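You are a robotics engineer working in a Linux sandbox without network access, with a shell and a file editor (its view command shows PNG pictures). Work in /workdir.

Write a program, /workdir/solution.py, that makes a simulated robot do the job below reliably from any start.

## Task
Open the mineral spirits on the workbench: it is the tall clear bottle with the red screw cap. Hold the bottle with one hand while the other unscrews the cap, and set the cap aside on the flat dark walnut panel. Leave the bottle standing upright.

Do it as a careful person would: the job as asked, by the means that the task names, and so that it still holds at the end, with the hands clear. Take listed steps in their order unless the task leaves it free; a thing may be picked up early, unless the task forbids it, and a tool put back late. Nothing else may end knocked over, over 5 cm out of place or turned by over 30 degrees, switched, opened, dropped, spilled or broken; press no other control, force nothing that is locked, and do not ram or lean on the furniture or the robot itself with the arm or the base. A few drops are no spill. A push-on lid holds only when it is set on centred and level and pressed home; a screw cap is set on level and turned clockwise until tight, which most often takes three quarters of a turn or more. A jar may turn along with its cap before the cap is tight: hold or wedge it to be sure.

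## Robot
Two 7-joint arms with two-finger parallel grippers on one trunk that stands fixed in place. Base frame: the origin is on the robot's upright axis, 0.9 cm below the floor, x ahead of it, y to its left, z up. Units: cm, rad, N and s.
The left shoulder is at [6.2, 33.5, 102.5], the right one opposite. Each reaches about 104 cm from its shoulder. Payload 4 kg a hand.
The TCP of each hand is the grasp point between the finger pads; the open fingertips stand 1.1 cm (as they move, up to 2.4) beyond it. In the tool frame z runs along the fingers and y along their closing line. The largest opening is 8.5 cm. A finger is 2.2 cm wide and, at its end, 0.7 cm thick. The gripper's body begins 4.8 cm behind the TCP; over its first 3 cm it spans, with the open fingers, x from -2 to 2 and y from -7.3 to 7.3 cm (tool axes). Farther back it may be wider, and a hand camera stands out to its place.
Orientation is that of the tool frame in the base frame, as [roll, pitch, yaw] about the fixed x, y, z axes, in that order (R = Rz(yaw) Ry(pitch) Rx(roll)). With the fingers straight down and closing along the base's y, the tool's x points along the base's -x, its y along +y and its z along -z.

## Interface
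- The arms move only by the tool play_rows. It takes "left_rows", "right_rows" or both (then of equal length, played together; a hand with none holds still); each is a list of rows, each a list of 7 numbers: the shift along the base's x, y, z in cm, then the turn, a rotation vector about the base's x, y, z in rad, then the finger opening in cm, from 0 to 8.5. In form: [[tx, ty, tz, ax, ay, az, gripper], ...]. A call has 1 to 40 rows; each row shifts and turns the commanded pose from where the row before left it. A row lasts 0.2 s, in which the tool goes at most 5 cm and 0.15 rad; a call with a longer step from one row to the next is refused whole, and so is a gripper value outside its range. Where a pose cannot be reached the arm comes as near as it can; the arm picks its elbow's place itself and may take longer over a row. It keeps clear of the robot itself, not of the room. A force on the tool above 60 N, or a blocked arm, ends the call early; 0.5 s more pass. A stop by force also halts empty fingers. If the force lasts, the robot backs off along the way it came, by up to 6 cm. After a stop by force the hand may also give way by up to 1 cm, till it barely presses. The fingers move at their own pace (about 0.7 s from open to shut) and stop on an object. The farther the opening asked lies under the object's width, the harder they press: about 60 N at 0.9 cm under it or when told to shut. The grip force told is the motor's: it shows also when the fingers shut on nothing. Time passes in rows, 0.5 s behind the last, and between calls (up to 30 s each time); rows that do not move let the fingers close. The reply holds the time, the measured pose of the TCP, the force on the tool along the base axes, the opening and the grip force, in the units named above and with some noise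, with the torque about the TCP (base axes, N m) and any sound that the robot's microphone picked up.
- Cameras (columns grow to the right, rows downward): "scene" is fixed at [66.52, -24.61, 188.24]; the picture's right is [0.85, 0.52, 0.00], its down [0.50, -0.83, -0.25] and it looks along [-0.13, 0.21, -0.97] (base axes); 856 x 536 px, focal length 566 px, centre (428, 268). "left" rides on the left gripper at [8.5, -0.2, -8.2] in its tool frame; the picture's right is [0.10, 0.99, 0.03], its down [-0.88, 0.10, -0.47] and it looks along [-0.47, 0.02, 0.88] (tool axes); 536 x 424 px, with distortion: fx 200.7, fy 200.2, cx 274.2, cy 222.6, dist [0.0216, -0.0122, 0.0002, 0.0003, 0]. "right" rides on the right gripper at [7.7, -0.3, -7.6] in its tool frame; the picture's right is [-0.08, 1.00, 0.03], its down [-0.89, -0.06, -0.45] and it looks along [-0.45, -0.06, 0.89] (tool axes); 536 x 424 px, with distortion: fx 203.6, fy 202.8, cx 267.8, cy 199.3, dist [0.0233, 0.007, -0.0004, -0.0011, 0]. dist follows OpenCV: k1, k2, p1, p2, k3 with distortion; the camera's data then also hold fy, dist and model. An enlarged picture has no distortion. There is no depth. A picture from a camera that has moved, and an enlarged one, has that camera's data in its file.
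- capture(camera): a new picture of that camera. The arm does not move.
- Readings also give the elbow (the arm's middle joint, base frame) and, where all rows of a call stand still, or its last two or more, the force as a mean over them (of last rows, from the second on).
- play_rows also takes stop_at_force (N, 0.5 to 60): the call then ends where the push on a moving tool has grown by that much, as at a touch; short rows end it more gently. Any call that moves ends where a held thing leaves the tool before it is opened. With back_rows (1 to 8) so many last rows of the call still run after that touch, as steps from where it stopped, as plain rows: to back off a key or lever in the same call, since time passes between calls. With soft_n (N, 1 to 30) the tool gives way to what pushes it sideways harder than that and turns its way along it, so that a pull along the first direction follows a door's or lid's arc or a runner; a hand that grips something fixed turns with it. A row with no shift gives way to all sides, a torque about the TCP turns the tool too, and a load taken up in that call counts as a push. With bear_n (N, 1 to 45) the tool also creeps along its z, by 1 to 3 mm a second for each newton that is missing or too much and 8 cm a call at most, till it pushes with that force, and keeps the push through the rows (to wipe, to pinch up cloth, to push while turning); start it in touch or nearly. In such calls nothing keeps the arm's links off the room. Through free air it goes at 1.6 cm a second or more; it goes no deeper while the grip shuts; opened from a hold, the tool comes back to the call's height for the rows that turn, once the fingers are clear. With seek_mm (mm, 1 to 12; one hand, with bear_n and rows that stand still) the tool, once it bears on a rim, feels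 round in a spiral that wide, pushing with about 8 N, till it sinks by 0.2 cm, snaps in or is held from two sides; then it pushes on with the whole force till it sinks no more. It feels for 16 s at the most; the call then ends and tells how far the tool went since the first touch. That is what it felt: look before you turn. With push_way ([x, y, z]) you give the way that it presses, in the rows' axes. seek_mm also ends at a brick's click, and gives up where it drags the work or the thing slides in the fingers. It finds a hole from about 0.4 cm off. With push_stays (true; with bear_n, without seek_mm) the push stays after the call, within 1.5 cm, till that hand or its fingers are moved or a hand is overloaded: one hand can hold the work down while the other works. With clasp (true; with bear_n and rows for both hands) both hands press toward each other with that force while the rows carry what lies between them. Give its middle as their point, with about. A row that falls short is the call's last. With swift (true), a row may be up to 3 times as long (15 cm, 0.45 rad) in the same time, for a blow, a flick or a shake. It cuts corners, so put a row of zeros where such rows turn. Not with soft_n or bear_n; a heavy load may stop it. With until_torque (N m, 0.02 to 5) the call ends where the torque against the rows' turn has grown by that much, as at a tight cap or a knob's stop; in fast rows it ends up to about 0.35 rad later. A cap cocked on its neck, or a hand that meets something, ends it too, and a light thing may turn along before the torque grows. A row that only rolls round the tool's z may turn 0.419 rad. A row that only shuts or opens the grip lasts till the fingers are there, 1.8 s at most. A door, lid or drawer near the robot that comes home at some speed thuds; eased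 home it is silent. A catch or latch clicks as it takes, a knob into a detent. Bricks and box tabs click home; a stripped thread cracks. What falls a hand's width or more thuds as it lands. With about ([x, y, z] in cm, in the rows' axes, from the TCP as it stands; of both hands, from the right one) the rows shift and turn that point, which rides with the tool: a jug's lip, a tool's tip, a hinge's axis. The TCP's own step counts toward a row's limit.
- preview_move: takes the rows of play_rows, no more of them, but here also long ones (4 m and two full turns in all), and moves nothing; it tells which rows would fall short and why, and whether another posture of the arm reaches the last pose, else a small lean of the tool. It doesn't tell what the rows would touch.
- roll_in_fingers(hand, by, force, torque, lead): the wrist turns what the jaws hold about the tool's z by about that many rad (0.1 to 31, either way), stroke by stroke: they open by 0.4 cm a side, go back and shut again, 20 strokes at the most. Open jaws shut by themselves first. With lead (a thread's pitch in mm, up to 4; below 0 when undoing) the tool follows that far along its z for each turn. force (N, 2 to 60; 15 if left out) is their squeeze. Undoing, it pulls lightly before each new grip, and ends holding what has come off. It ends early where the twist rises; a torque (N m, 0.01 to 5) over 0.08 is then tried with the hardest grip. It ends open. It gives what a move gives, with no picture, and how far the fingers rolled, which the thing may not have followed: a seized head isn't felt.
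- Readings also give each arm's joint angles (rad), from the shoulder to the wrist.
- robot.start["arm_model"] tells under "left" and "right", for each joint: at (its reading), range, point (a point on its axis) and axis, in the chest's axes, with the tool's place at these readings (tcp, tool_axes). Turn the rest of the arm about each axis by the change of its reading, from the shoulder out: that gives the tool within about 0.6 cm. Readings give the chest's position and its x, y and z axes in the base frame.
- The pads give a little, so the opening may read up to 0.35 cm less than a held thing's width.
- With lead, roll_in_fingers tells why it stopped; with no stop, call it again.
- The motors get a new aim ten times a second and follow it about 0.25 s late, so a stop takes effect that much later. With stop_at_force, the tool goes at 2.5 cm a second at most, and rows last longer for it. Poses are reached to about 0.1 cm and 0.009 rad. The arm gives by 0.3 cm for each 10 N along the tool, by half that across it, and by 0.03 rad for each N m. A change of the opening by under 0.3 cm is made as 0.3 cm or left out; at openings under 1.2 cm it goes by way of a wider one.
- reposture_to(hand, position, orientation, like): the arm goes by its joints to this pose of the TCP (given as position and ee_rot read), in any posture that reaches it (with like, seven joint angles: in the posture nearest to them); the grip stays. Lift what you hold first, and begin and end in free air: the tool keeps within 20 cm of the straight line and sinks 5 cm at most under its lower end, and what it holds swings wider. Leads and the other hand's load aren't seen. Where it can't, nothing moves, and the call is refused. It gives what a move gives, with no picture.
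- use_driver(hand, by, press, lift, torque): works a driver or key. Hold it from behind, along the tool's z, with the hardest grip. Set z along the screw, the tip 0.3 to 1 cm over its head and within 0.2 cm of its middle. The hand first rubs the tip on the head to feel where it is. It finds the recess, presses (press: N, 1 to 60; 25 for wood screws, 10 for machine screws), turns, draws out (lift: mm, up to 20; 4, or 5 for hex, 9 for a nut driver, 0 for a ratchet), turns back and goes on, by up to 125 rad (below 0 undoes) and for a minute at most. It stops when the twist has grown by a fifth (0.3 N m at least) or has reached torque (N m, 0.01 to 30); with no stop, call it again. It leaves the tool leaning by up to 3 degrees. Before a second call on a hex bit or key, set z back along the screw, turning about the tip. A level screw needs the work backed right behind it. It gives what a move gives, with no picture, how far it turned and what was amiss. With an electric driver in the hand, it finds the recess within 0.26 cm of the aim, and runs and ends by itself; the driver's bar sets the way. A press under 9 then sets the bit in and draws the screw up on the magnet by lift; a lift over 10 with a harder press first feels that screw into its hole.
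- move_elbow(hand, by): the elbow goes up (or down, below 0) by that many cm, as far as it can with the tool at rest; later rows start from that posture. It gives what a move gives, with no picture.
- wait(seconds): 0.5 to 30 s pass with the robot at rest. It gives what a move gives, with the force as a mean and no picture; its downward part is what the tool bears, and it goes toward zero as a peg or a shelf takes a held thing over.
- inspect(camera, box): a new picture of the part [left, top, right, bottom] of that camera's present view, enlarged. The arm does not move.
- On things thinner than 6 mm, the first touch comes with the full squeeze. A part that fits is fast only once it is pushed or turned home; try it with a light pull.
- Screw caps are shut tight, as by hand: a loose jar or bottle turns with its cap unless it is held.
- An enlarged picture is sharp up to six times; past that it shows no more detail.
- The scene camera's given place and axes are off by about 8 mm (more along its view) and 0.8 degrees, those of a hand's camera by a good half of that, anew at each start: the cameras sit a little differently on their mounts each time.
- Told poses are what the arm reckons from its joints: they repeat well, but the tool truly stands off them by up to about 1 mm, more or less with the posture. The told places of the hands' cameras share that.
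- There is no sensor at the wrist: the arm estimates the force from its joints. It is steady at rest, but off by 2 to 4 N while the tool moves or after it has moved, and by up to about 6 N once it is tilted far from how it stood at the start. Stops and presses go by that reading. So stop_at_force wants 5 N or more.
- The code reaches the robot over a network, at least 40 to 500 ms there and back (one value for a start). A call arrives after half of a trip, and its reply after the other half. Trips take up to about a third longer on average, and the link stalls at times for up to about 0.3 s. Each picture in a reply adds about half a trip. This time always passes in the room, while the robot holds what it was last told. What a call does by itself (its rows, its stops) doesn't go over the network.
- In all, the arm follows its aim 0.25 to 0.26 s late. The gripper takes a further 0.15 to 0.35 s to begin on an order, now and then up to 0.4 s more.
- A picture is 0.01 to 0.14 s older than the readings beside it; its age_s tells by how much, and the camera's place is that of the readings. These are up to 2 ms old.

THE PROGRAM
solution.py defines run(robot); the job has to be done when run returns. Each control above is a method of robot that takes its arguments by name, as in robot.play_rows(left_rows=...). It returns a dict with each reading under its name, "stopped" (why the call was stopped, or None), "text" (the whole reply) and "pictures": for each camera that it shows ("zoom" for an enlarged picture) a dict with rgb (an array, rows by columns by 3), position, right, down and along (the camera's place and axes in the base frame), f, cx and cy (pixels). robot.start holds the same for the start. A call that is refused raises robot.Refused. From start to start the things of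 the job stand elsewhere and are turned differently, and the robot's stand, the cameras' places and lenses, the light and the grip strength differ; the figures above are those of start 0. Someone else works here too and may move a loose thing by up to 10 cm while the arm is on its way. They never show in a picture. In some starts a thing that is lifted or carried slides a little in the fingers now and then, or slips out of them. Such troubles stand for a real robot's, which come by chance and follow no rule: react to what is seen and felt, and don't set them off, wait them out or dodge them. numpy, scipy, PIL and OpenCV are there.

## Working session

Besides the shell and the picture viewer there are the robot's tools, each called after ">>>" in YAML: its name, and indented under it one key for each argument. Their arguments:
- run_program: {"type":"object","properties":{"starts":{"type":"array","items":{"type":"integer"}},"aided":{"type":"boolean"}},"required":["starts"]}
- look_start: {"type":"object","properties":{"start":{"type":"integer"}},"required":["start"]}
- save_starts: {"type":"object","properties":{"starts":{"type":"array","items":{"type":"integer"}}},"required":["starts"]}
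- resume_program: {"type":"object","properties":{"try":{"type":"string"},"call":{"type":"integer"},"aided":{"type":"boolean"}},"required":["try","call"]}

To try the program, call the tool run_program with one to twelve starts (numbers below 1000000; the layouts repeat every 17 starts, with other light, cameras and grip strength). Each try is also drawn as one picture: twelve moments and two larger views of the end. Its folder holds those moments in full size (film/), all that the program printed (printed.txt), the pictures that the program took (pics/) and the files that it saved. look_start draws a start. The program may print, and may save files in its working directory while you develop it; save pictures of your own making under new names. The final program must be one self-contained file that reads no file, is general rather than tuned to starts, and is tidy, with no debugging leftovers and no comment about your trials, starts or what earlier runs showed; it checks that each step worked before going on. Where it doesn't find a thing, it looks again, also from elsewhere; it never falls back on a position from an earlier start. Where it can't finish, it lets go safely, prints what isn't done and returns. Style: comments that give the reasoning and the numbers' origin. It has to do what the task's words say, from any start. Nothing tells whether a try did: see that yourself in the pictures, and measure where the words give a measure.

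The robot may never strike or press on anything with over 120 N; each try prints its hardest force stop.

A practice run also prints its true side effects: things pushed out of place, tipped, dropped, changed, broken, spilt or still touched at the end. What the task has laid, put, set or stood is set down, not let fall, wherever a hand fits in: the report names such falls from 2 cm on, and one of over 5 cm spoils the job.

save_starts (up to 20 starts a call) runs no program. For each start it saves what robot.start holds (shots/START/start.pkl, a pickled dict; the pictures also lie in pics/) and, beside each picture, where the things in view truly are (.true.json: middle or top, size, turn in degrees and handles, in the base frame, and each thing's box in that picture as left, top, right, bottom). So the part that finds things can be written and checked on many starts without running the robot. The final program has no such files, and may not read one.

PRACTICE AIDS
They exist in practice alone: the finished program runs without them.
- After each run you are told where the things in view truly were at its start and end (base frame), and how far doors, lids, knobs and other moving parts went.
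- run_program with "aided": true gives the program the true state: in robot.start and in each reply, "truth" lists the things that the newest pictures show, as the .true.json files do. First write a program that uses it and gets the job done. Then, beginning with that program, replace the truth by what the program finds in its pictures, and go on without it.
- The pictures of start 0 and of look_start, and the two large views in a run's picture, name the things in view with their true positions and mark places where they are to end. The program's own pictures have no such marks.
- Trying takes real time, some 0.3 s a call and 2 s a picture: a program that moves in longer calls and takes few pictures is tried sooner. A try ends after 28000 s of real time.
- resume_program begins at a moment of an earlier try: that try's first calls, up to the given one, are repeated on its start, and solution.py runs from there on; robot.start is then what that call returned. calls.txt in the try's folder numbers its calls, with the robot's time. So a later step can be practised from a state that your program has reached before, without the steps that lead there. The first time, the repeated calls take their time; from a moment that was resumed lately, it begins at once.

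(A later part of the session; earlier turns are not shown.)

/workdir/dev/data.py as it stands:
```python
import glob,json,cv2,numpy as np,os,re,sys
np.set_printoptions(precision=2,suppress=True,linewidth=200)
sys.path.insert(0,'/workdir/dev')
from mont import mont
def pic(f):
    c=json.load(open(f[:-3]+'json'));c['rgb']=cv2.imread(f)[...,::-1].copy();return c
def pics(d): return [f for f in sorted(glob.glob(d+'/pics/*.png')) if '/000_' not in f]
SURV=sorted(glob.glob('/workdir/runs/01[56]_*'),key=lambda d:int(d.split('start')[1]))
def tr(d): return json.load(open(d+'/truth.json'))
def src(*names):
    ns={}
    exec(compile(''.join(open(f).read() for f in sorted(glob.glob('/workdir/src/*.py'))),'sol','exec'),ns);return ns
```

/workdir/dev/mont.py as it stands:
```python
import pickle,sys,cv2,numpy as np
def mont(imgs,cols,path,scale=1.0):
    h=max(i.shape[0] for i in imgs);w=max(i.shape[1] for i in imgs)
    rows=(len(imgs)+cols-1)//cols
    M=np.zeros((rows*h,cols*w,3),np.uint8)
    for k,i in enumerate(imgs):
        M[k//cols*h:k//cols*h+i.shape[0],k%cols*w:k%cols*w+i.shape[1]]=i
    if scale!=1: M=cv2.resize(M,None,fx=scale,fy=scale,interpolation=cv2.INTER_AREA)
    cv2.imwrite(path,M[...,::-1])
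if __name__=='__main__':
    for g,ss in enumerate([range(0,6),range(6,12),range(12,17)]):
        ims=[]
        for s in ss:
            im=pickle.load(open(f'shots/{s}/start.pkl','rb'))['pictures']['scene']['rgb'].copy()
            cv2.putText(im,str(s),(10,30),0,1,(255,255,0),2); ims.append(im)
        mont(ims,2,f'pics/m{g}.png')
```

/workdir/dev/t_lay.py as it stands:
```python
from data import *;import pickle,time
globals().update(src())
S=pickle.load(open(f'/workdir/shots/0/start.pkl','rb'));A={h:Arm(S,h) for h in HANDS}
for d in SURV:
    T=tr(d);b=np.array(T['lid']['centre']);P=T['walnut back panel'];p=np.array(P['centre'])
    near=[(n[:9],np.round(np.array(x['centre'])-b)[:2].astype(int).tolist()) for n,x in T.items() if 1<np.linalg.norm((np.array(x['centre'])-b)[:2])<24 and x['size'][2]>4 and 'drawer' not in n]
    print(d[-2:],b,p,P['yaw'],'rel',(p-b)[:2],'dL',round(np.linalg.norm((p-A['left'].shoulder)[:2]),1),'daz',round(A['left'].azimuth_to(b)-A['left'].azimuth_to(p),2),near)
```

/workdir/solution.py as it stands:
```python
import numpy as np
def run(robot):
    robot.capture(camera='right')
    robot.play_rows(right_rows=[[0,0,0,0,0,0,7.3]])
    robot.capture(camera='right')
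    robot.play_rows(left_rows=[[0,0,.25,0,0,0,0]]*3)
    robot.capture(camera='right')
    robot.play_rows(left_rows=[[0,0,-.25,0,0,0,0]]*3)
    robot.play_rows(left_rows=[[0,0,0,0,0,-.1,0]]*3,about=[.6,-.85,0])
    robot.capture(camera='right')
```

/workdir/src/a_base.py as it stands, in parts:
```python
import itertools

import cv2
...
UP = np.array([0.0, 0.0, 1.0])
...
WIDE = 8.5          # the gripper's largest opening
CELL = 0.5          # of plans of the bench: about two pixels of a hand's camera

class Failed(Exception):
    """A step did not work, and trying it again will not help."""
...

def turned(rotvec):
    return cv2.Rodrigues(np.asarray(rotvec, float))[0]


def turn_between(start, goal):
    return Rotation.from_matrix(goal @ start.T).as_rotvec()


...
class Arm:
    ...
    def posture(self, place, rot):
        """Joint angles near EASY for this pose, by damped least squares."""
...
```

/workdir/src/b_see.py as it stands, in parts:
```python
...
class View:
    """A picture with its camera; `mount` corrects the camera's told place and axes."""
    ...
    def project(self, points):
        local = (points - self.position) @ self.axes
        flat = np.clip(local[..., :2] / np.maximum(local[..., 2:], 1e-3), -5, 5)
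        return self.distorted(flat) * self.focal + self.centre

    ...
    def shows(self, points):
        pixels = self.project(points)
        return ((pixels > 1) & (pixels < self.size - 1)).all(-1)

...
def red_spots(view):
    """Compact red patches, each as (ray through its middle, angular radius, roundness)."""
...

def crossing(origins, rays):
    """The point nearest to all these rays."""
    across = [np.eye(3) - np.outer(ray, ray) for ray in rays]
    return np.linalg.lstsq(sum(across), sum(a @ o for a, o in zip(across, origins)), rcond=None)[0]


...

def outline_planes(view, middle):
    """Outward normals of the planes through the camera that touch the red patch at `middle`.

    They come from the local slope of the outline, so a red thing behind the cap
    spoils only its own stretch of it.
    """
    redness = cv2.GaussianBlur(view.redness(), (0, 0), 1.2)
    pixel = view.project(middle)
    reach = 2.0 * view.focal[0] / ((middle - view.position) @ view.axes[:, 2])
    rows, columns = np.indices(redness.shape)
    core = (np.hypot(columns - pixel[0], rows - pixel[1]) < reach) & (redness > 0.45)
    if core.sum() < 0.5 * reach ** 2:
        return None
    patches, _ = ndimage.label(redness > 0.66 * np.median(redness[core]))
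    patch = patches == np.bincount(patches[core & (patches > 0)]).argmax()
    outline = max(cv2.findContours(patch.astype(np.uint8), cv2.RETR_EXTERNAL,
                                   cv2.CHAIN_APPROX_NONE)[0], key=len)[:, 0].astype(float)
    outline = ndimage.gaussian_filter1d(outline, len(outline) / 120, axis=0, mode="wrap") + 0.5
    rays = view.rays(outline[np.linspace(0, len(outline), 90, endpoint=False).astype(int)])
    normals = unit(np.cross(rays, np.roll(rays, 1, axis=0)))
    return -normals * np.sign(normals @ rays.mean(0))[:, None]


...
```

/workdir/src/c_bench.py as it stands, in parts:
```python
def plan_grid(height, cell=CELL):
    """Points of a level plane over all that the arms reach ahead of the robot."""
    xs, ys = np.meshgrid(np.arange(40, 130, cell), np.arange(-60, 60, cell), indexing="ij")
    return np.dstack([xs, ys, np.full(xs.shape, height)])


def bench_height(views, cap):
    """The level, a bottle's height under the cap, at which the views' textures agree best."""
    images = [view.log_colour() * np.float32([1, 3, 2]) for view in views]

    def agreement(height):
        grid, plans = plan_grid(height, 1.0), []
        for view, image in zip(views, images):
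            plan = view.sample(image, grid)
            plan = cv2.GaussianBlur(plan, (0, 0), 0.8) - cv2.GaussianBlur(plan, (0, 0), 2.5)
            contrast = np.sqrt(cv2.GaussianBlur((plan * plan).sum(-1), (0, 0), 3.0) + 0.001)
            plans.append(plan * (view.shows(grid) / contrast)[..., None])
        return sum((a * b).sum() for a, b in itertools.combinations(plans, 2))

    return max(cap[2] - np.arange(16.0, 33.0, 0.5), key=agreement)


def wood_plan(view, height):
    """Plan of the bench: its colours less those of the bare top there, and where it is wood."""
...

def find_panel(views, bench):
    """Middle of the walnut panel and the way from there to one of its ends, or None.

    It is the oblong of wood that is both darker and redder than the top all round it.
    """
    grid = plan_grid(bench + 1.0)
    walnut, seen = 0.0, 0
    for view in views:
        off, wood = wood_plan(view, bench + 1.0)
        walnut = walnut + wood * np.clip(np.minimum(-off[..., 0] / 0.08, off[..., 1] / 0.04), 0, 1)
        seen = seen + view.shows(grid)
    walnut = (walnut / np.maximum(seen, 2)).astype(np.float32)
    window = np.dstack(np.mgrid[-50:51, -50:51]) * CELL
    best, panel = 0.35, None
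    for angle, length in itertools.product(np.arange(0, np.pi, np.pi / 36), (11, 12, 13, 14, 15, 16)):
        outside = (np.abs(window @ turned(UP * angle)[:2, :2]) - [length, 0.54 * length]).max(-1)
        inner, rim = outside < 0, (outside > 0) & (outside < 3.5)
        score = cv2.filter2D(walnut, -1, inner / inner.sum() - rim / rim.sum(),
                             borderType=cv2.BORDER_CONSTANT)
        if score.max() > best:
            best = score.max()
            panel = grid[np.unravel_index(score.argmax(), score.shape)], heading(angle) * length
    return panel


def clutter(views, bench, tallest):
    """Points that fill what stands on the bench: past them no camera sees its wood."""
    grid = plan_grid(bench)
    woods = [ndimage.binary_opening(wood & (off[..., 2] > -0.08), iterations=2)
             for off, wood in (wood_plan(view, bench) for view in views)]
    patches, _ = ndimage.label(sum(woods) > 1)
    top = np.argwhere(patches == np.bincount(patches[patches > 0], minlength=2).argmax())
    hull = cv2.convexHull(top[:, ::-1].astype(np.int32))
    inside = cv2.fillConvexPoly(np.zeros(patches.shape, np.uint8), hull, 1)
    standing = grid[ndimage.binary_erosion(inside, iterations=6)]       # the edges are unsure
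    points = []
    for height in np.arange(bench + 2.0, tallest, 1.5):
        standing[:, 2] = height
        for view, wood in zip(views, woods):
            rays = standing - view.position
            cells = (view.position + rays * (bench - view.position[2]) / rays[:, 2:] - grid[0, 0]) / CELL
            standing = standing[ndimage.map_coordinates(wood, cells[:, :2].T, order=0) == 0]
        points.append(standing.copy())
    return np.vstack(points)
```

```bash
cd /workdir/dev && sed -i "s/x\['size'\]\[2\]>4/x.get('size',[0,0,0])[2]>4/" t_lay.py && python3 t_lay.py
```

```text
t0 [ 64.7   6.3 105.3] [ 75.7 -23.6  84.1] -14.0 rel [ 11.  -29.9] dL 89.8 daz 0.26 []
t1 [ 67.7  -2.1 118.8] [ 70.  -31.7  94.7] 56.0 rel [  2.3 -29.6] dL 91.0 daz 0.27 [('brush cup', [6, 14])]
t2 [ 95.2  10.5 117.4] [ 74.8 -17.9  93.4] 10.0 rel [-20.4 -28.4] dL 85.6 daz 0.39 [('brush cup', [7, 14]), ('glue bott', [14, 0]), ('dowel tin', [10, -16])]
t3 [ 90.2   5.6 115.2] [ 76.7 -30.2  92. ] -139.0 rel [-13.5 -35.8] dL 94.8 daz 0.41 [('brush cup', [2, 14]), ('glue bott', [20, -6]), ('dowel tin', [13, -12])]
t4 [ 61.8   3.4 105.4] [ 73.3 -15.   84.1] -61.0 rel [ 11.5 -18.4] dL 82.7 daz 0.13 [('glue bott', [23, 1])]
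t5 [ 70.4  15.5 114.8] [ 83.  -21.3  91.5] 165.0 rel [ 12.6 -36.8] dL 94.2 daz 0.35 []
t6 [ 65.7  -9.  104.4] [ 71.1 -30.2  83.1] 126.0 rel [  5.4 -21.2] dL 90.7 daz 0.16 []
t7 [ 88.6   0.  108.4] [ 77.2 -30.5  86.6] 34.0 rel [-11.4 -30.5] dL 95.4 daz 0.35 [('water spr', [13, 14]), ('glue bott', [16, 0])]
t8 [ 76.    7.2 106.2] [ 76.6 -11.9  84.7] 69.0 rel [  0.6 -19.1] dL 83.7 daz 0.21 [('brush cup', [11, 20]), ('water spr', [20, 13]), ('glue bott', [20, 0])]
t9 [ 64.1   6.  103.4] [ 71.3 -17.9  82.4] 79.0 rel [  7.2 -23.9] dL 82.8 daz 0.23 [('brush cup', [18, 12])]
10 [ 84.3  10.6 104. ] [ 71.8 -19.2  82.8] 17.0 rel [-12.5 -29.8] dL 84.0 daz 0.39 [('brush cup', [1, 16]), ('glue bott', [18, -4]), ('dowel tin', [14, -13])]
11 [ 96.   -1.4 113.7] [75.4 -5.4 90.5] 8.0 rel [-20.6  -4. ] dL 79.3 daz 0.14 [('glue bott', [6, 16]), ('dowel tin', [6, -8]), ('dowel pin', [4, -23])]
12 [ 69.   -2.3 114.7] [ 76.3 -25.1  91.5] -45.0 rel [  7.3 -22.8] dL 91.2 daz 0.18 [('glue bott', [17, 6])]
13 [ 64.8  -0.9 107.2] [ 74.6 -21.7  85.6] 103.0 rel [  9.8 -20.8] dL 87.7 daz 0.15 []
14 [ 71.7   5.  103.3] [ 76.9 -16.8  82.3] 89.0 rel [  5.2 -21.8] dL 86.6 daz 0.21 []
15 [ 71.3   6.4 109.4] [ 74.4 -21.9  87.3] -112.0 rel [  3.1 -28.3] dL 87.7 daz 0.29 [('brush cup', [11, 5]), ('water spr', [22, 0])]
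16 [ 89.    1.3 116.6] [ 75.5 -25.4  92.9] -113.0 rel [-13.5 -26.7] dL 90.8 daz 0.33 [('brush cup', [4, 15]), ('water spr', [18, 2]), ('glue bott', [18, -8]), ('dowel tin', [15, -18])]
```

```bash
cd /workdir && for r in 021 022 023 024 025 026 027; do echo "== $r"; cat runs/${r}_*/solution.py | cut -c1-200 | head -16; cut -c1-330 runs/${r}_*/printed.txt | head -9; done
```

```text
== 021
import numpy as np
def run(robot):
    S={'t':0}
    def call(rows,show=True,**k):
        r=robot.play_rows(right_rows=rows,**k);S['r']=r
        if show: print(f"{r['right_opening']:.2f}/{r['right_finger_force']:.0f}({r['clock']-S['t']:.1f})"+('!' if r['stopped'] else ''),end=' ')
        S['t']=r['clock']
    def reset():
        call([[0,0,0,0,0,0,8.3]],False);r=S['r']
        if r['stopped']: print('[!]',end='');call([[0,0,0,0,0,0,8.3]],False)
        b=[x for x in r['truth'] if x['name']=='mineral spirits'][0]['centre'];d=np.array(b)-r['right_position']
        if np.hypot(*d[:2])>.35: call([[d[0],d[1],0,0,0,0,8.3]],False)
    def z(k): return .03*(-1)**k
    reset()
    for name,rows in (('A',[[0,0,0,0,0,0,7.1]]),
                      ('B',[[0,0,z(k),0,0,0,7.1] for k in range(6)]),

 A: 7.20/7(1.3) 7.20/7(1.3) 7.16/7(1.2) 7.04/11(1.4) 7.12/10(1.2) 7.20/6(1.2) 7.16/7(1.4) 7.12/7(1.1) 7.16/6(1.4) 7.08/11(1.5) 7.16/6(1.2) 7.16/8(1.5) 7.04/10(1.4) 7.04/9(1.0) 7.20/5(1.3) 7.16/8(1.2) 7.12/9(1.5) 7.16/6(1.2) 7.12/8(1.4) 7.16/5(1.3) 7.08/8(1.4) 7.16/6(1.2) 7.12/7(1.5) 7.20/7(1.2) 
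 B: 7.16/5(2.2) 7.08/8(2.3) 7.08/8(2.4) 7.16/6(2.2) 7.08/8(2.2) 7.16/7(2.2) 7.12/8(2.5) 7.16/6(2.5) 7.08/8(2.4) 7.16/6(2.3) 7.32/3(2.2)! 7.16/6(2.3) 7.04/10(2.5) 7.04/9(2.2) 7.04/11(2.4) 7.24/4(2.0)! 7.16/6(2.2) 7.08/9(2.5) 7.12/6(2.4) 7.20/5(2.6) 7.16/6(2.1) 7.04/9(2.6) 7.04/11(2.4) 7.12/10(2.1) 
 C: 7.16/7(3.8) 7.08/8(4.0) 7.20/6(4.4) 7.20/2(4.0)! 7.24/5(3.9)! 7.20/6(3.8) 7.12/10(4.8) 7.08/7(3.9) 7.08/8(4.4) 7.04/9(4.3) 7.16/6(4.2) 7.08/8(4.1) 7.16/6(4.0) 7.16/8(4.2) 7.12/8(4.0) 7.24/5(4.0)! 7.16/7(4.0) 7.52/0(4.1)! 7.16/6(4.3) 7.24/4(4.2) 7.16/7(4.0) 7.20/5(4.3) 7.04/9(3.9) 7.16/6(4.2) 
 D: 6.88/15(1.5) 6.92/13(1.4) 6.92/7(1.3) 6.96/12(1.4) 7.16/9(2.3)! 6.56/52(1.2) 6.92/18(1.6) 6.96/14(1.5) 7.00/13(1.4) 6.88/17(1.5) 6.80/22(1.4) 6.52/61(1.5) 6.96/15(1.7) 6.96/13(1.4) 7.00/28(2.4)! 6.88/17(1.2) 6.84/19(1.5) 6.96/13(1.4) 7.28/14(2.0)! 6.52/58(1.5) 7.16/8(2.1)! 6.88/22(1.2) 6.96/14(1.4) 6.52/61(1.3) 
== 022
import numpy as np
def run(robot):
    S={'t':0}
    def call(rows,**k):
        S['r']=r=robot.play_rows(right_rows=rows,**k);return r
    def f(r): return f"{r['right_opening']:.2f}/{r['right_finger_force']:.0f}"+('!' if r['stopped'] else '')
    home=np.array([71.2,7.1])
    def reset():
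        r=S['r'];b=np.array([x for x in r['truth'] if x['name']=='mineral spirits'][0]['centre'][:2])
        if np.hypot(*(b-home))>2:
            call([[0,0,0,0,0,0,0]]);call([[*((home-b)/8),0,0,0,0,0]]*8)
        r=call([[0,0,0,0,0,0,8.4]])
        if r['stopped']: r=call([[0,0,0,0,0,0,8.4]])
        b=[x for x in r['truth'] if x['name']=='mineral spirits'][0]['centre'];d=np.array(b)-r['right_position']
        if np.hypot(*d[:2])>.35: call([[d[0],d[1],0,0,0,0,8.4]])
    call([[0,0,0,0,0,0,8.4]])

 7.5: 7.52/0 7.52/0 7.56/0 7.56/1 7.56/1 7.56/0 7.56/1 7.56/0 7.56/0 7.56/0 7.56/0 7.56/0 7.56/0 7.56/0 7.56/0 7.56/0 
 7.3: 7.28/5 7.28/5 7.24/6 7.36/2!>7.32/3>7.32/4>7.32/4 7.36/1!>7.36/2>7.36/2>7.36/2 7.16/6>7.16/6>7.16/6>7.16/6 7.20/4 7.32/2 7.36/2 7.32/1!>7.32/2>7.32/2>7.32/2 7.32/2 7.36/2 7.32/1!>7.32/2>7.32/2>7.32/2 7.36/2 7.48/0!>7.48/0>7.24/4>7.24/4 7.36/2 
 6.8: 7.28/6!>6.92/10>6.92/13>6.92/14 6.96/13 6.80/19 6.92/14 6.96/13 6.88/16 6.96/13 6.80/46 6.96/12 6.92/14 6.96/13 7.00/13 6.84/8!>6.88/13>6.92/14>6.92/14 6.96/12 6.96/12 6.84/8!>7.16/16>7.20/3>7.00/13 
 6.65: 6.84/17 6.84/18 6.44/63>6.84/20>6.84/19>6.84/18 6.84/17 6.80/20 6.88/16 6.84/18 6.88/20 6.88/18 6.84/17 6.84/18 6.88/20 6.84/17 6.84/18 6.80/24 6.80/20 
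 6.5: 6.72/25 6.76/29 6.68/27 6.76/24 6.76/28 6.72/23 6.72/24 6.76/28 6.72/25 6.72/25 6.72/24 6.76/28 6.72/30 6.76/26 6.72/28 6.76/26 
 6.35: 6.68/34 6.68/43 6.64/32 6.60/36 6.64/32 6.60/34 6.64/41 6.64/32 6.60/36 6.64/33 6.68/31 6.64/44 6.64/32 6.68/37 6.64/32 6.64/31 
== 023
import numpy as np
def run(robot):
    def call(o,n=1): return robot.play_rows(right_rows=[[0,0,0,0,0,0,o]]*n)
    def f(r): return f"{r['right_opening']:.2f}/{r['right_finger_force']:.0f}"+('!' if r['stopped'] else '')+('CRACK' if 'crack' in r['text'] else '')
    print([x for x in robot.wait(seconds=.5)['truth'] if x['name'] in('mineral spirits','lid')])
    for o in np.arange(6.4,5.3,-.1):
        s=f(call(o))+'>'+f(robot.wait(seconds=.5))+'>'+f(robot.wait(seconds=3))+' '+f(call(8.0));print(round(o,1),s)
        if 'CRACK' in s: break
[{'name': 'mineral spirits', 'centre': [88.6, 0.0, 97.4], 'size': [7.3, 7.3, 23.4], 'yaw': -5.0, 'tilt': 0, 'foot_top_z': [85.7, 109.1]}, {'name': 'lid', 'centre': [88.6, 0.0, 108.4], 'size': [3.3, 3.3, 2.1], 'yaw': 30.0, 'tilt': 0, 'foot_top_z': [107.3, 109.5]}]
6.4 6.48/24>6.48/2CRACK>6.44/3 8.04/0
== 024
import numpy as np
def run(robot):
    def call(o,n=1): return robot.play_rows(right_rows=[[0,0,0,0,0,0,o]]*n)
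    def f(r): return f"{r['right_opening']:.2f}/{r['right_finger_force']:.0f}"+('!' if r['stopped'] else '')+('CRACK' if 'crack' in r['text'] else '')
    for o in np.arange(6.8,5.3,-.05):
        s=f(call(o))+'>'+f(robot.wait(seconds=.5))+'>'+f(robot.wait(seconds=3))+' '+f(call(8.0));print(round(o,1),s)
        if 'CRACK' in s: break
6.8 6.80/9>6.80/10>6.80/10 8.01/0
6.8 6.80/0!>6.80/0>6.83/0 8.01/0
6.7 6.77/2>6.77/2>6.77/1 8.04/0
6.6 6.68/3>6.68/3>6.68/3 8.01/0
6.6 6.65/5>6.65/4>6.65/4 8.04/0
6.6 6.60/5>6.60/5>6.60/5 8.01/0
6.5 6.44/11>6.44/11>6.44/11 8.04/0
6.5 6.48/9>6.48/9>6.48/9 8.07/0
6.4 6.44/0!CRACK>6.48/2>6.48/2 8.04/0
== 025
import numpy as np
def run(robot):
    def call(o,n=1,z=0): return robot.play_rows(left_rows=[[0,0,z,0,0,0,o]]*n)
    def f(r): return f"{r['left_opening']:.2f}/{r['left_finger_force']:.0f}"+('!' if r['stopped'] else '')
    for a,b in ((8.4,7.0),(7.7,7.0),(7.32,7.0),(6.5,7.0)):
        print('\n',a,b,end=': ')
        for k in range(20):
            call(a);r=call(b,1,.3*(-1)**k);print(f(r)+'>'+f(robot.wait(seconds=.5))[:4],end=' ')
    t=call(8.4)['clock'];print(call(7,1,.3)['clock']-t)

 8.4 7.0: 7.04/0>7.04 7.04/0>7.04 7.04/0>7.04 7.04/0>7.04 7.04/0>7.04 7.04/0>7.04 7.04/0>7.04 7.04/0>7.04 7.04/0>7.04 7.04/0>7.04 7.04/0>7.04 7.04/0>7.04 7.04/0>7.04 7.04/0>7.04 7.04/0>7.04 7.04/0>7.04 7.04/0>7.04 7.04/0>7.04 7.04/0>7.04 7.04/0>7.04 
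 7.7 7.0: 7.04/0>7.04 7.04/0>7.04 7.04/0>7.04 7.04/0>7.04 7.04/0>7.04 7.04/0>7.04 7.04/0>7.04 7.04/0>7.04 7.04/0>7.04 7.04/0>7.04 7.04/0>7.04 7.04/0>7.04 7.04/0>7.04 7.04/0>7.04 7.04/0>7.04 7.04/0>7.04 7.04/0>7.04 7.04/0>7.04 7.04/0>7.04 7.04/0>7.04 
 7.32 7.0: 7.04/0>7.04 7.04/0>7.04 7.04/0>7.04 7.04/0>7.04 7.04/0>7.04 7.04/0>7.04 7.04/0>7.04 7.04/0>7.04 7.04/0>7.04 7.04/0>7.04 7.04/0>7.04 7.04/0>7.04 7.04/0>7.04 7.04/0>7.04 7.04/0>7.04 7.04/0>7.04 7.04/0>7.04 7.04/0>7.04 7.04/0>7.04 7.04/0>7.04 
 6.5 7.0: 7.04/0>7.04 7.04/0>7.04 7.04/0>7.04 7.04/0>7.04 7.04/0>7.04 7.04/0>7.04 7.04/0>7.04 7.04/0>7.04 7.04/0>7.04 7.04/0>7.04 7.04/0>7.04 7.04/0>7.04 7.04/0>7.04 7.04/0>7.04 7.04/0>7.04 7.04/0>7.04 7.04/0>7.04 7.04/0>7.04 7.04/0>7.04 7.04/0>7.04 1.400000000000034
== 026
import numpy as np
def run(robot):
    def call(o,n=1,d=(0,0)): return robot.play_rows(right_rows=[[*d,0,0,0,0,o]]*n)
    def f(r): return f"{r['right_opening']:.2f}/{r['right_finger_force']:.1f}"+('!' if r['stopped'] else '')+('CRACK' if 'crack' in r['text'] else '')
    if robot.start['left_opening']<5:
        print(robot.start['text'][:600]);print([f(robot.wait(seconds=.5)) for k in range(4)],f(call(6.87)),f(call(7.4)),f(call(7.8)));return
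    for k in range(30):
        call(7.48,1,(.04,.04));print(f(call(7.16)),f(call(6.84)),end=' | ')
7.24/0.6 6.92/5.3 | 7.21/0.0 6.83/7.4 | 7.24/0.0 6.92/5.5 | 7.21/0.0 6.80/8.2 | 7.21/0.1 6.77/9.2 | 7.16/0.3 6.83/7.8 | 7.21/0.1 6.83/7.8 | 7.21/0.1 6.83/7.3 | 7.21/0.0 6.80/7.5 | 7.21/0.1 6.83/6.2 | 7.24/0.1 6.89/3.8 | 7.21/0.1 6.80/6.8 | 7.16/0.0 6.24/25.9 | 7.16/0.1 6.89/1.3 | 7.16/0.0 6.89/0.0 | 7.21/0.1 6.89/0.0 | 7.21/0.1 
== 027
import numpy as np
def run(robot):
    def call(o,n=1,d=(0,0)): return robot.play_rows(right_rows=[[*d,0,0,0,0,o]]*n)
    def f(r): return f"{r['right_opening']:.2f}/{r['right_finger_force']:.1f}"+('!' if r['stopped'] else '')+('CRACK' if 'crack' in r['text'] else '')
    if robot.start['left_opening']<5:
        print(robot.start['text'][:600]);print([f(robot.wait(seconds=.5)) for k in range(4)],f(call(6.87)),f(call(7.4)),f(call(7.8)));return
    for k in range(30):
        call(7.48,1,(.04,.04));print(f(call(7.16)),f(call(6.84)),end=' | ')
clock: 68.4
left_position: [70.09, 7.23, 116.65]
left_ee_rot: [3.14, -0.965, 0.075]
left_ft_force: [0.6, 0.8, 1.0]
left_torque: [-0.1, 0.08, -0.02]
left_opening: 3.48
left_finger_force: 91.7
left_joint angles: [1.312, 0.639, 1.269, 1.403, -0.372, 0.583, -0.288]
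left_elbow: [13.49, 8.49, 135.9]
```

```bash
cd /workdir && mkdir -p old && cp -r src old/src_v1 && python3 - <<'E'
import re
p='src/a_base.py';s=open(p).read()
s=s.replace("import itertools\n","import contextlib\nimport itertools\nimport re\n")
s=s.replace('''def turned(rotvec):''','''def apart(a, b):
    """Distance as seen from above."""
    return np.linalg.norm((a - b)[..., :2], axis=-1)


def turned(rotvec):''')
open(p,'w').write(s)

p='src/b_see.py';s=open(p).read()
a=s.index('def crossing');b=s.index('def outline_planes')
s=s[:a]+'''def slack(distance):
    """How far a ray may pass its target: the cameras are off by up to 8 mm and 0.8 degrees."""
    return 0.3 + 0.015 * distance


def crossing(sights):
    """The point nearest to the rays of these (view, spot) pairs; near views count more."""
    terms = [(np.eye(3) - np.outer(ray, ray)) / slack(CAP_RADIUS / angle) ** 2
             for _, (ray, angle, _) in sights]
    return np.linalg.lstsq(sum(terms), sum(term @ view.position for term, (view, _) in zip(terms, sights)),
                           rcond=None)[0]


def red_caps(views):
    """Tops of the round red things of a cap's size that two views or more agree on, best first."""
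    sights = [(view, spot) for view in views for spot in red_spots(view)]
    found = []
    for one, other in itertools.combinations(sights, 2):
        if one[0] is other[0]:
            continue
        point, agreeing = crossing([one, other]), {}
        for index, (view, (ray, angle, roundness)) in enumerate(sights):
            offset = point - view.position
            miss = np.linalg.norm(np.cross(offset, ray)) / slack(np.linalg.norm(offset))
            # With the band under it, a cap's outline is 2.6 to 5 cm across.
            if miss < 2.5 and 1.3 < angle * (offset @ ray) < 2.5:
                agreeing[view] = max(agreeing.get(view, (0, 0)), (roundness - 0.1 * miss, index))
        if len(agreeing) > 1:
            scores, members = zip(*agreeing.values())
            found.append((sum(scores), members))
    caps, used = [], set()
    for _, members in sorted(found, reverse=True):
        if used.isdisjoint(members):
            used.update(members)
            caps.append(crossing([sights[index] for index in members]) + UP * CAP_HEIGHT / 2)
    return caps


'''+s[b:]
open(p,'w').write(s)

p='src/a_base.py';s=open(p).read()
s=s.replace('''CELL = 0.5 ''','''CAP_RADIUS, CAP_HEIGHT = 1.75, 2.2      # usual for a litre bottle; first guesses only
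CELL = 0.5 ''')
open(p,'w').write(s)

p='src/c_bench.py';s=open(p).read()
s=s.replace("def bench_height(views, cap):","def bench_height(views, top):").replace("cap[2] - np.arange(16.0, 33.0, 0.5)","top[2] - np.arange(17.0, 34.0, 0.5)").replace("a bottle's height under the cap,","a bottle's height under its top,")
open(p,'w').write(s)
E
cat > dev/t_red.py <<'E'
from data import *;globals().update(src());import time
def lid0(d):
    m=re.search(r'lid\[(.*?)\]',open(d+'/log.txt').read());return np.array(m[1].split(),float)
for d in SURV+sorted(glob.glob('/workdir/runs/019_*')):
    F=[f for f in pics(d) if 'zoom' not in f];V=[View(pic(f)) for f in F[:3]]
    top=(np.array(tr(d)['lid']['centre']) if d in SURV else lid0(d))+[0,0,1.05]
    t=time.time();caps=red_caps(V)
    print(d[-8:],len(caps),caps[0]-top,round(time.time()-t,2),[np.round(c).tolist() for c in caps[1:]], '| end',[np.round(c,1).tolist() for c in red_caps([View(pic(f)) for f in F[-3:]])] if len(F)==9 else '')
E
cd dev && python3 t_red.py
```

```text
5_start0 1 [ 0.2   0.02 -0.26] 0.04 [] | end 
5_start1 1 [-0.63  0.41  0.06] 0.02 [] | end 
5_start2 1 [-0.32  0.22 -0.56] 0.01 [] | end 
5_start3 1 [-0.45 -0.34 -0.15] 0.02 [] | end 
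5_start4 1 [-0.28 -0.18 -0.39] 0.01 [] | end 
5_start5 1 [-0.64 -0.    0.34] 0.01 [] | end 
5_start6 1 [-0.11 -0.16 -0.97] 0.02 [] | end 
5_start7 1 [-0.08 -0.2  -0.57] 0.02 [] | end 
5_start8 1 [-0.37 -0.47 -0.11] 0.01 [] | end 
6_start9 1 [-0.38  0.08 -0.04] 0.01 [] | end 
_start10 1 [ 0.07 -0.31 -0.06] 0.02 [] | end 
_start11 1 [-0.69  0.34  0.28] 0.01 [] | end 
_start12 1 [-0.37  0.38  0.89] 0.01 [] | end 
_start13 1 [-0.52  0.16  0.23] 0.01 [] | end 
_start14 1 [0.12 0.66 0.34] 0.01 [] | end 
_start15 2 [ 0.02  0.14 -0.64] 0.01 [[116.0, -23.0, 119.0]] | end 
_start16 1 [-0.24  0.23  0.44] 0.01 [] | end 
start105 1 [ 0.56 -0.07  0.15] 0.01 [] | end [[78.2, -30.8, 95.9]]
start106 1 [-0.19  0.2   0.35] 0.01 [] | end [[71.7, -14.0, 87.8]]
start107 1 [-0.46  0.1   0.7 ] 0.01 [] | end [[82.2, -20.6, 95.1]]
start108 1 [ 0.25  0.31 -0.65] 0.01 [] | end [[71.7, -30.3, 85.3]]
start109 1 [-0.02  0.11 -0.95] 0.02 [] | end [[78.4, -31.3, 88.7]]
start110 1 [-0.13 -0.06 -0.1 ] 0.01 [] | end [[77.2, -12.3, 87.8]]
start111 1 [0.57 0.31 0.33] 0.01 [] | end 
start112 1 [0.48 0.58 0.04] 0.01 [] | end [[101.3, 21.3, 84.2]]
start113 1 [ 0.92 -0.09 -1.3 ] 0.01 [] | end [[78.4, -14.8, 92.8]]
start114 1 [-0.48  0.07 -0.05] 0.01 [] | end [[75.2, -25.7, 95.3]]
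start117 1 [0.27 0.22 0.03] 0.01 [] | end 
start118 1 [-0.1   0.01 -0.23] 0.01 [] | end 
```

```bash
cd /workdir && python3 - <<'E'
p='src/c_bench.py';s=open(p).read()
a=s.index('def find_panel');b=s.index('def clutter')
s=s[:a]+'''class Panel:
    """An oblong on the bench: its middle, the way it lies, and its half length and width."""

    def __init__(self, middle, angle, length):
        self.middle, self.axes = middle, turned(UP * angle)[:2, :2]
        self.half = np.array([1.0, 0.54]) * length      # such a board is about half as wide as long

    def outside(self, points):
        """How far these points lie beyond its edge, as seen from above (below 0: over it)."""
        return (np.abs((points[..., :2] - self.middle[:2]) @ self.axes) - self.half).max(-1)

    def point(self, along, across=0.0):
        """The point at these shares of the way from its middle to its edges."""
        return self.middle + np.r_[self.axes @ (self.half * [along, across]), 0.0]


def find_panel(views, bench, last=None):
    """The walnut panel, or None: the oblong of wood darker and redder than the top all round it.

    Without the `last` sight of it, two views must agree. Near that sight one is
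    enough, so an arm may then block the others.
    """
    grid = plan_grid(bench + 1.0)
    walnut, woods, shown = 0.0, 0, 0
    for view in views:
        off, wood = wood_plan(view, bench + 1.0)
        walnut = walnut + wood * np.clip(np.minimum(-off[..., 0] / 0.08, off[..., 1] / 0.04), 0, 1)
        woods, shown = woods + wood, shown + view.shows(grid)
    walnut = (walnut / (np.maximum(woods, 1) if last else np.maximum(shown, 2))).astype(np.float32)
    possible = apart(grid, last.middle) < 12.0 if last else True    # things move by 10 cm at most
    window = np.dstack(np.mgrid[-50:51, -50:51]) * CELL
    best, panel = 0.35, None
    for angle, length in itertools.product(np.arange(0, np.pi, np.pi / 36), range(11, 17)):
        outside = Panel(np.zeros(3), angle, length).outside(window)
        inner, rim = outside < 0, (outside > 0) & (outside < 3.5)
        score = possible * cv2.filter2D(walnut, -1, inner / inner.sum() - rim / rim.sum(),
                                        borderType=cv2.BORDER_CONSTANT)
        if score.max() > best:
            best = score.max()
            panel = Panel(grid[np.unravel_index(score.argmax(), score.shape)], angle, length)
    LOG("panel", best, panel and panel.middle, panel and panel.half, IM=walnut)
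    return panel


'''+s[b:]
open(p,'w').write(s)
E
cat > dev/t_pan2.py <<'E'
from data import *;import time,builtins
D=[];builtins.LOG=lambda *a,**k:D.append((a,k))
globals().update(src());ims=[]
for d in sorted(glob.glob('/workdir/runs/01[89]_*')):
    F=[f for f in pics(d) if 'zoom' not in f];V=[View(pic(f)) for f in F]
    top=red_caps(V[:3])[0];b=bench_height(V[:3],top);p=find_panel(V[:3],b);s=f'{d[-8:]} {p.middle} {p.half[0]} {D[-1][0][1]:.2f}'
    for W in (V[3:6],V[4:6],V[6:9]):
        if not W: continue
        q=find_panel(W,b,p);s+=f' | {q and (q.middle-p.middle)[:2]} {q and q.half[0]} {q and round(np.degrees(np.arccos(min(1,abs(q.axes[:,0]@p.axes[:,0])))))} {D[-1][0][1]:.2f}'
        if len(W)==2: ims.append(cv2.cvtColor((D[-1][1]['IM']*255).astype(np.uint8),cv2.COLOR_GRAY2RGB)[::-1,::-1].copy())
    print(s)
mont(ims,5,'/workdir/pics/v.png',1)
E
cd dev && python3 t_pan2.py
```

```text
8_start0 [ 76.5  -23.5   84.15] 14.0 0.69 | [0. 0.] 13.0 5 0.80 | [0.5 0. ] 13.0 5 0.78 | [0. 0.] 13.0 5 0.78
8_start1 [ 68.5  -31.    95.42] 15.0 0.61 | [0.5 0. ] 15.0 5 0.77 | [ 0.5 -0.5] 15.0 5 0.77 | [0. 0.] 15.0 5 0.73
8_start2 [ 75.   -17.5   93.35] 15.0 0.67 | [0.5 0. ] 15.0 0 0.75 | [0.5 0. ] 15.0 0 0.75 | [0. 0.] 15.0 0 0.72
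start105 [ 78.  -30.5  92.9] 15.0 0.63 | [0.5 0.5] 14.0 5 0.68 | [0.5 0.5] 14.0 5 0.68 | [ 0.  -0.5] 15.0 5 0.65
start106 [ 72.5 -14.   87.3] 13.0 0.66 | [-0.5 -0.5] 12.0 5 0.69 | [ 0.  -1.5] 12.0 0 0.63 | [-0.5  0.5] 13.0 5 0.66
start107 [ 82.5  -20.5   92.55] 15.0 0.74 | [ 0.  -0.5] 14.0 0 0.70 | [ 0.  -0.5] 15.0 0 0.76 | [0. 0.] 15.0 0 0.75
start108 [ 71.  -30.5  82.8] 14.0 0.59 | [0.5 0. ] 13.0 0 0.71 | [0.5 0. ] 13.0 0 0.67 | [0.5 0.5] 13.0 0 0.75
start109 [ 78. -31.  85.] 15.0 0.64 | [0. 0.] 14.0 0 0.71 | [ 0.5 -0.5] 14.0 0 0.72 | [0. 0.] 14.0 0 0.73
start110 [ 76.   -12.    85.65] 14.0 0.68 | [ 1.  -0.5] 13.0 5 0.67 | [ 0.5 -0.5] 13.0 5 0.67 | [1. 0.] 13.0 0 0.66
start111 [ 72.   -17.5   83.28] 13.0 0.65
start112 [ 72.   -18.5   83.59] 13.0 0.61 | [1.5 1.5] 13.0 5 0.42 | [1.5 1.5] 13.0 5 0.42 | [1.5 1. ] 13.0 5 0.50
start113 [76.5  -6.5  88.45] 16.0 0.65 | [-0.5  2. ] 16.0 5 0.51 | [-0.5  2. ] 16.0 5 0.51 | [0.  0.5] 16.0 0 0.68
start114 [ 75.5 -25.5  92.7] 14.0 0.62 | [0.5 0.5] 14.0 0 0.79 | [0.5 0. ] 14.0 0 0.79 | [0.5 0.5] 14.0 0 0.76
start117 [ 75.   -23.5   90.58] 16.0 0.66
start118 [ 75.5  -25.    93.42] 16.0 0.66 | [-1.5  0. ] 16.0 5 0.68 | [-1.  -0.5] 16.0 5 0.67
```

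```bash
cd /workdir && cat > src/d_rig.py <<'E'


# -------------------------------------------------------------------- motion

class Rig:
    """Absolute moves on top of the robot's relative rows, and its cameras."""

    def __init__(self, robot):
        self.robot = robot
        self.readings = dict(robot.start)
        self.arm = {hand: Arm(robot.start, hand) for hand in HANDS}
        self.first_pose = {hand: self.pose(hand) for hand in HANDS}
        # Rows add to the commanded pose, not to the measured one, so it is tracked here.
        self.aim = dict(self.first_pose)
        self.asked = {hand: WIDE for hand in HANDS}
        # Error of each camera on its bracket (shift and turn, in its own axes).
        self.mount = {camera: np.zeros(6) for camera in HANDS + ("scene",)}

    def pose(self, hand):
        return (np.array(self.readings[hand + "_position"]),
                Rotation.from_euler("xyz", self.readings[hand + "_ee_rot"]).as_matrix())

    def opening(self, hand):
        return self.readings[hand + "_opening"]

    def squeeze(self, hand):
        return self.readings[hand + "_finger_force"]

    def line(self, hand, place, rot=None, step=3.0):
        """Poses on the straight way there, in steps well inside a row's 5 cm and 0.15 rad."""
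        start, start_rot = self.aim[hand]
        turn = np.zeros(3) if rot is None else turn_between(start_rot, rot)
        count = int(max(np.linalg.norm(place - start) / step, np.linalg.norm(turn) / 0.11)) + 1
        return [(start + (place - start) * k / count, turned(turn * k / count) @ start_rot)
                for k in range(1, count + 1)]

    def follow(self, hand, poses, **options):
        """One row for each pose. Returns why the hand stopped early, or None."""
        while poses:
            poses, rows = self.line(hand, *poses[0]) + poses[1:], []
            for place, rot in poses[:40]:
                before, self.aim[hand] = self.aim[hand], (place, rot)
                rows.append([*place - before[0], *turn_between(before[1], rot), self.asked[hand]])
            reply = self.robot.play_rows(**{hand + "_rows": np.array(rows).tolist()}, **options)
            self.readings.update(reply)
            why, done = reply["stopped"], len(rows)
            if why or "out of reach" in reply["text"]:
                self.aim = {each: self.pose(each) for each in HANDS}
                # A loss in the other hand ends the call too; the job sees to that hand itself.
                loss = re.search(rf"row (\d+) \((?!{hand})\w+ hand\): the held thing left", str(why))
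                if not loss:
                    return why or "out of reach"
                done = int(loss[1]) - 1
            poses = poses[done:]
        return None

    def move(self, hand, place, rot=None, step=3.0):
        """A move through free air, which has to arrive."""
        why = self.follow(hand, self.line(hand, place, rot, step))
        if why:
            raise Failed(f"the {hand} hand did not get there: {why}")

    def feel(self, hand, shift):
        """A slow move that ends at a touch, twice the force reading's noise. Returns whether it did."""
        way = self.line(hand, self.aim[hand][0] + shift, step=0.25)
        return bool(self.follow(hand, way, stop_at_force=8.0))

    def fingers(self, hand, opening):
        self.asked[hand] = min(opening, WIDE)
        pose = self.aim[hand]
        if self.follow(hand, [pose]):       # a wall that gives way can pass for a loss
            self.follow(hand, [pose])

    def travel(self, hand, place, rot):
        """A long way through free air: by the joints into the easy posture, else straight."""
        for higher in (0.0, 1.0, 2.0):
            goal = place + higher * UP
            with contextlib.suppress(self.robot.Refused):
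                self.readings.update(self.robot.reposture_to(
                    hand=hand, position=goal.tolist(),
                    orientation=Rotation.from_matrix(rot).as_euler("xyz").tolist(),
                    like=self.arm[hand].posture(goal, rot).tolist()))
                self.aim[hand] = self.pose(hand)
                if not self.readings["stopped"]:
                    return
        self.move(hand, place, rot)

    def view(self, camera):
        return View(self.robot.capture(camera=camera)["pictures"][camera], self.mount[camera])

    def views(self):
        return [self.view(camera) for camera in self.mount]

    def close_up(self, hand, point):
        """An enlarged picture round `point` from this hand's camera."""
        # The camera rides with the tool, so the first picture tells the pixel.
        (place, rot), (first_place, first_rot) = self.pose(hand), self.first_pose[hand]
        first = View(self.robot.start["pictures"][hand])
        half = np.array([57, 45])       # enlarges 4.7 times, under the 6 that stay sharp
        pixel = np.clip(first.project(first_place + first_rot @ rot.T @ (point - place)),
                        half, first.size - half).astype(int)
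        reply = self.robot.inspect(camera=hand, box=np.r_[pixel - half, pixel + half].tolist())
        return View(reply["pictures"]["zoom"], self.mount[hand])
E
grep -h "TXT" runs/01[89]*/log.txt | grep -i "reach" | sed -E 's/.*(TXT.*)/\1/' | head -5; grep -h "REFUSED" runs/0*/log.txt | cut -c1-300 | head
```

```text
TXT left hand out of reach, approached as far as the arm can: row 2 (row 2: joint 4 at its end (1 is at the shoulder); short by 0.6 cm and 0.0 rad)
TXT right hand out of reach, approached as far as the arm can: row 1 (row 1: joint 6 at its end (1 is at the shoulder); short by 0.4 cm and 0.0 rad)
TXT left hand out of reach, approached as far as the arm can: row 2 (row 2: joint 4 at its end (1 is at the shoulder); short by 1.6 cm and 0.0 rad)
TXT left hand out of reach, approached as far as the arm can: row 3 (row 3: joint 4 at its end (1 is at the shoulder); short by 1.7 cm and 0.0 rad)
18 reposture_to right REFUSED it found no way there; nothing moved
16 reposture_to right REFUSED it found no way there; nothing moved
```

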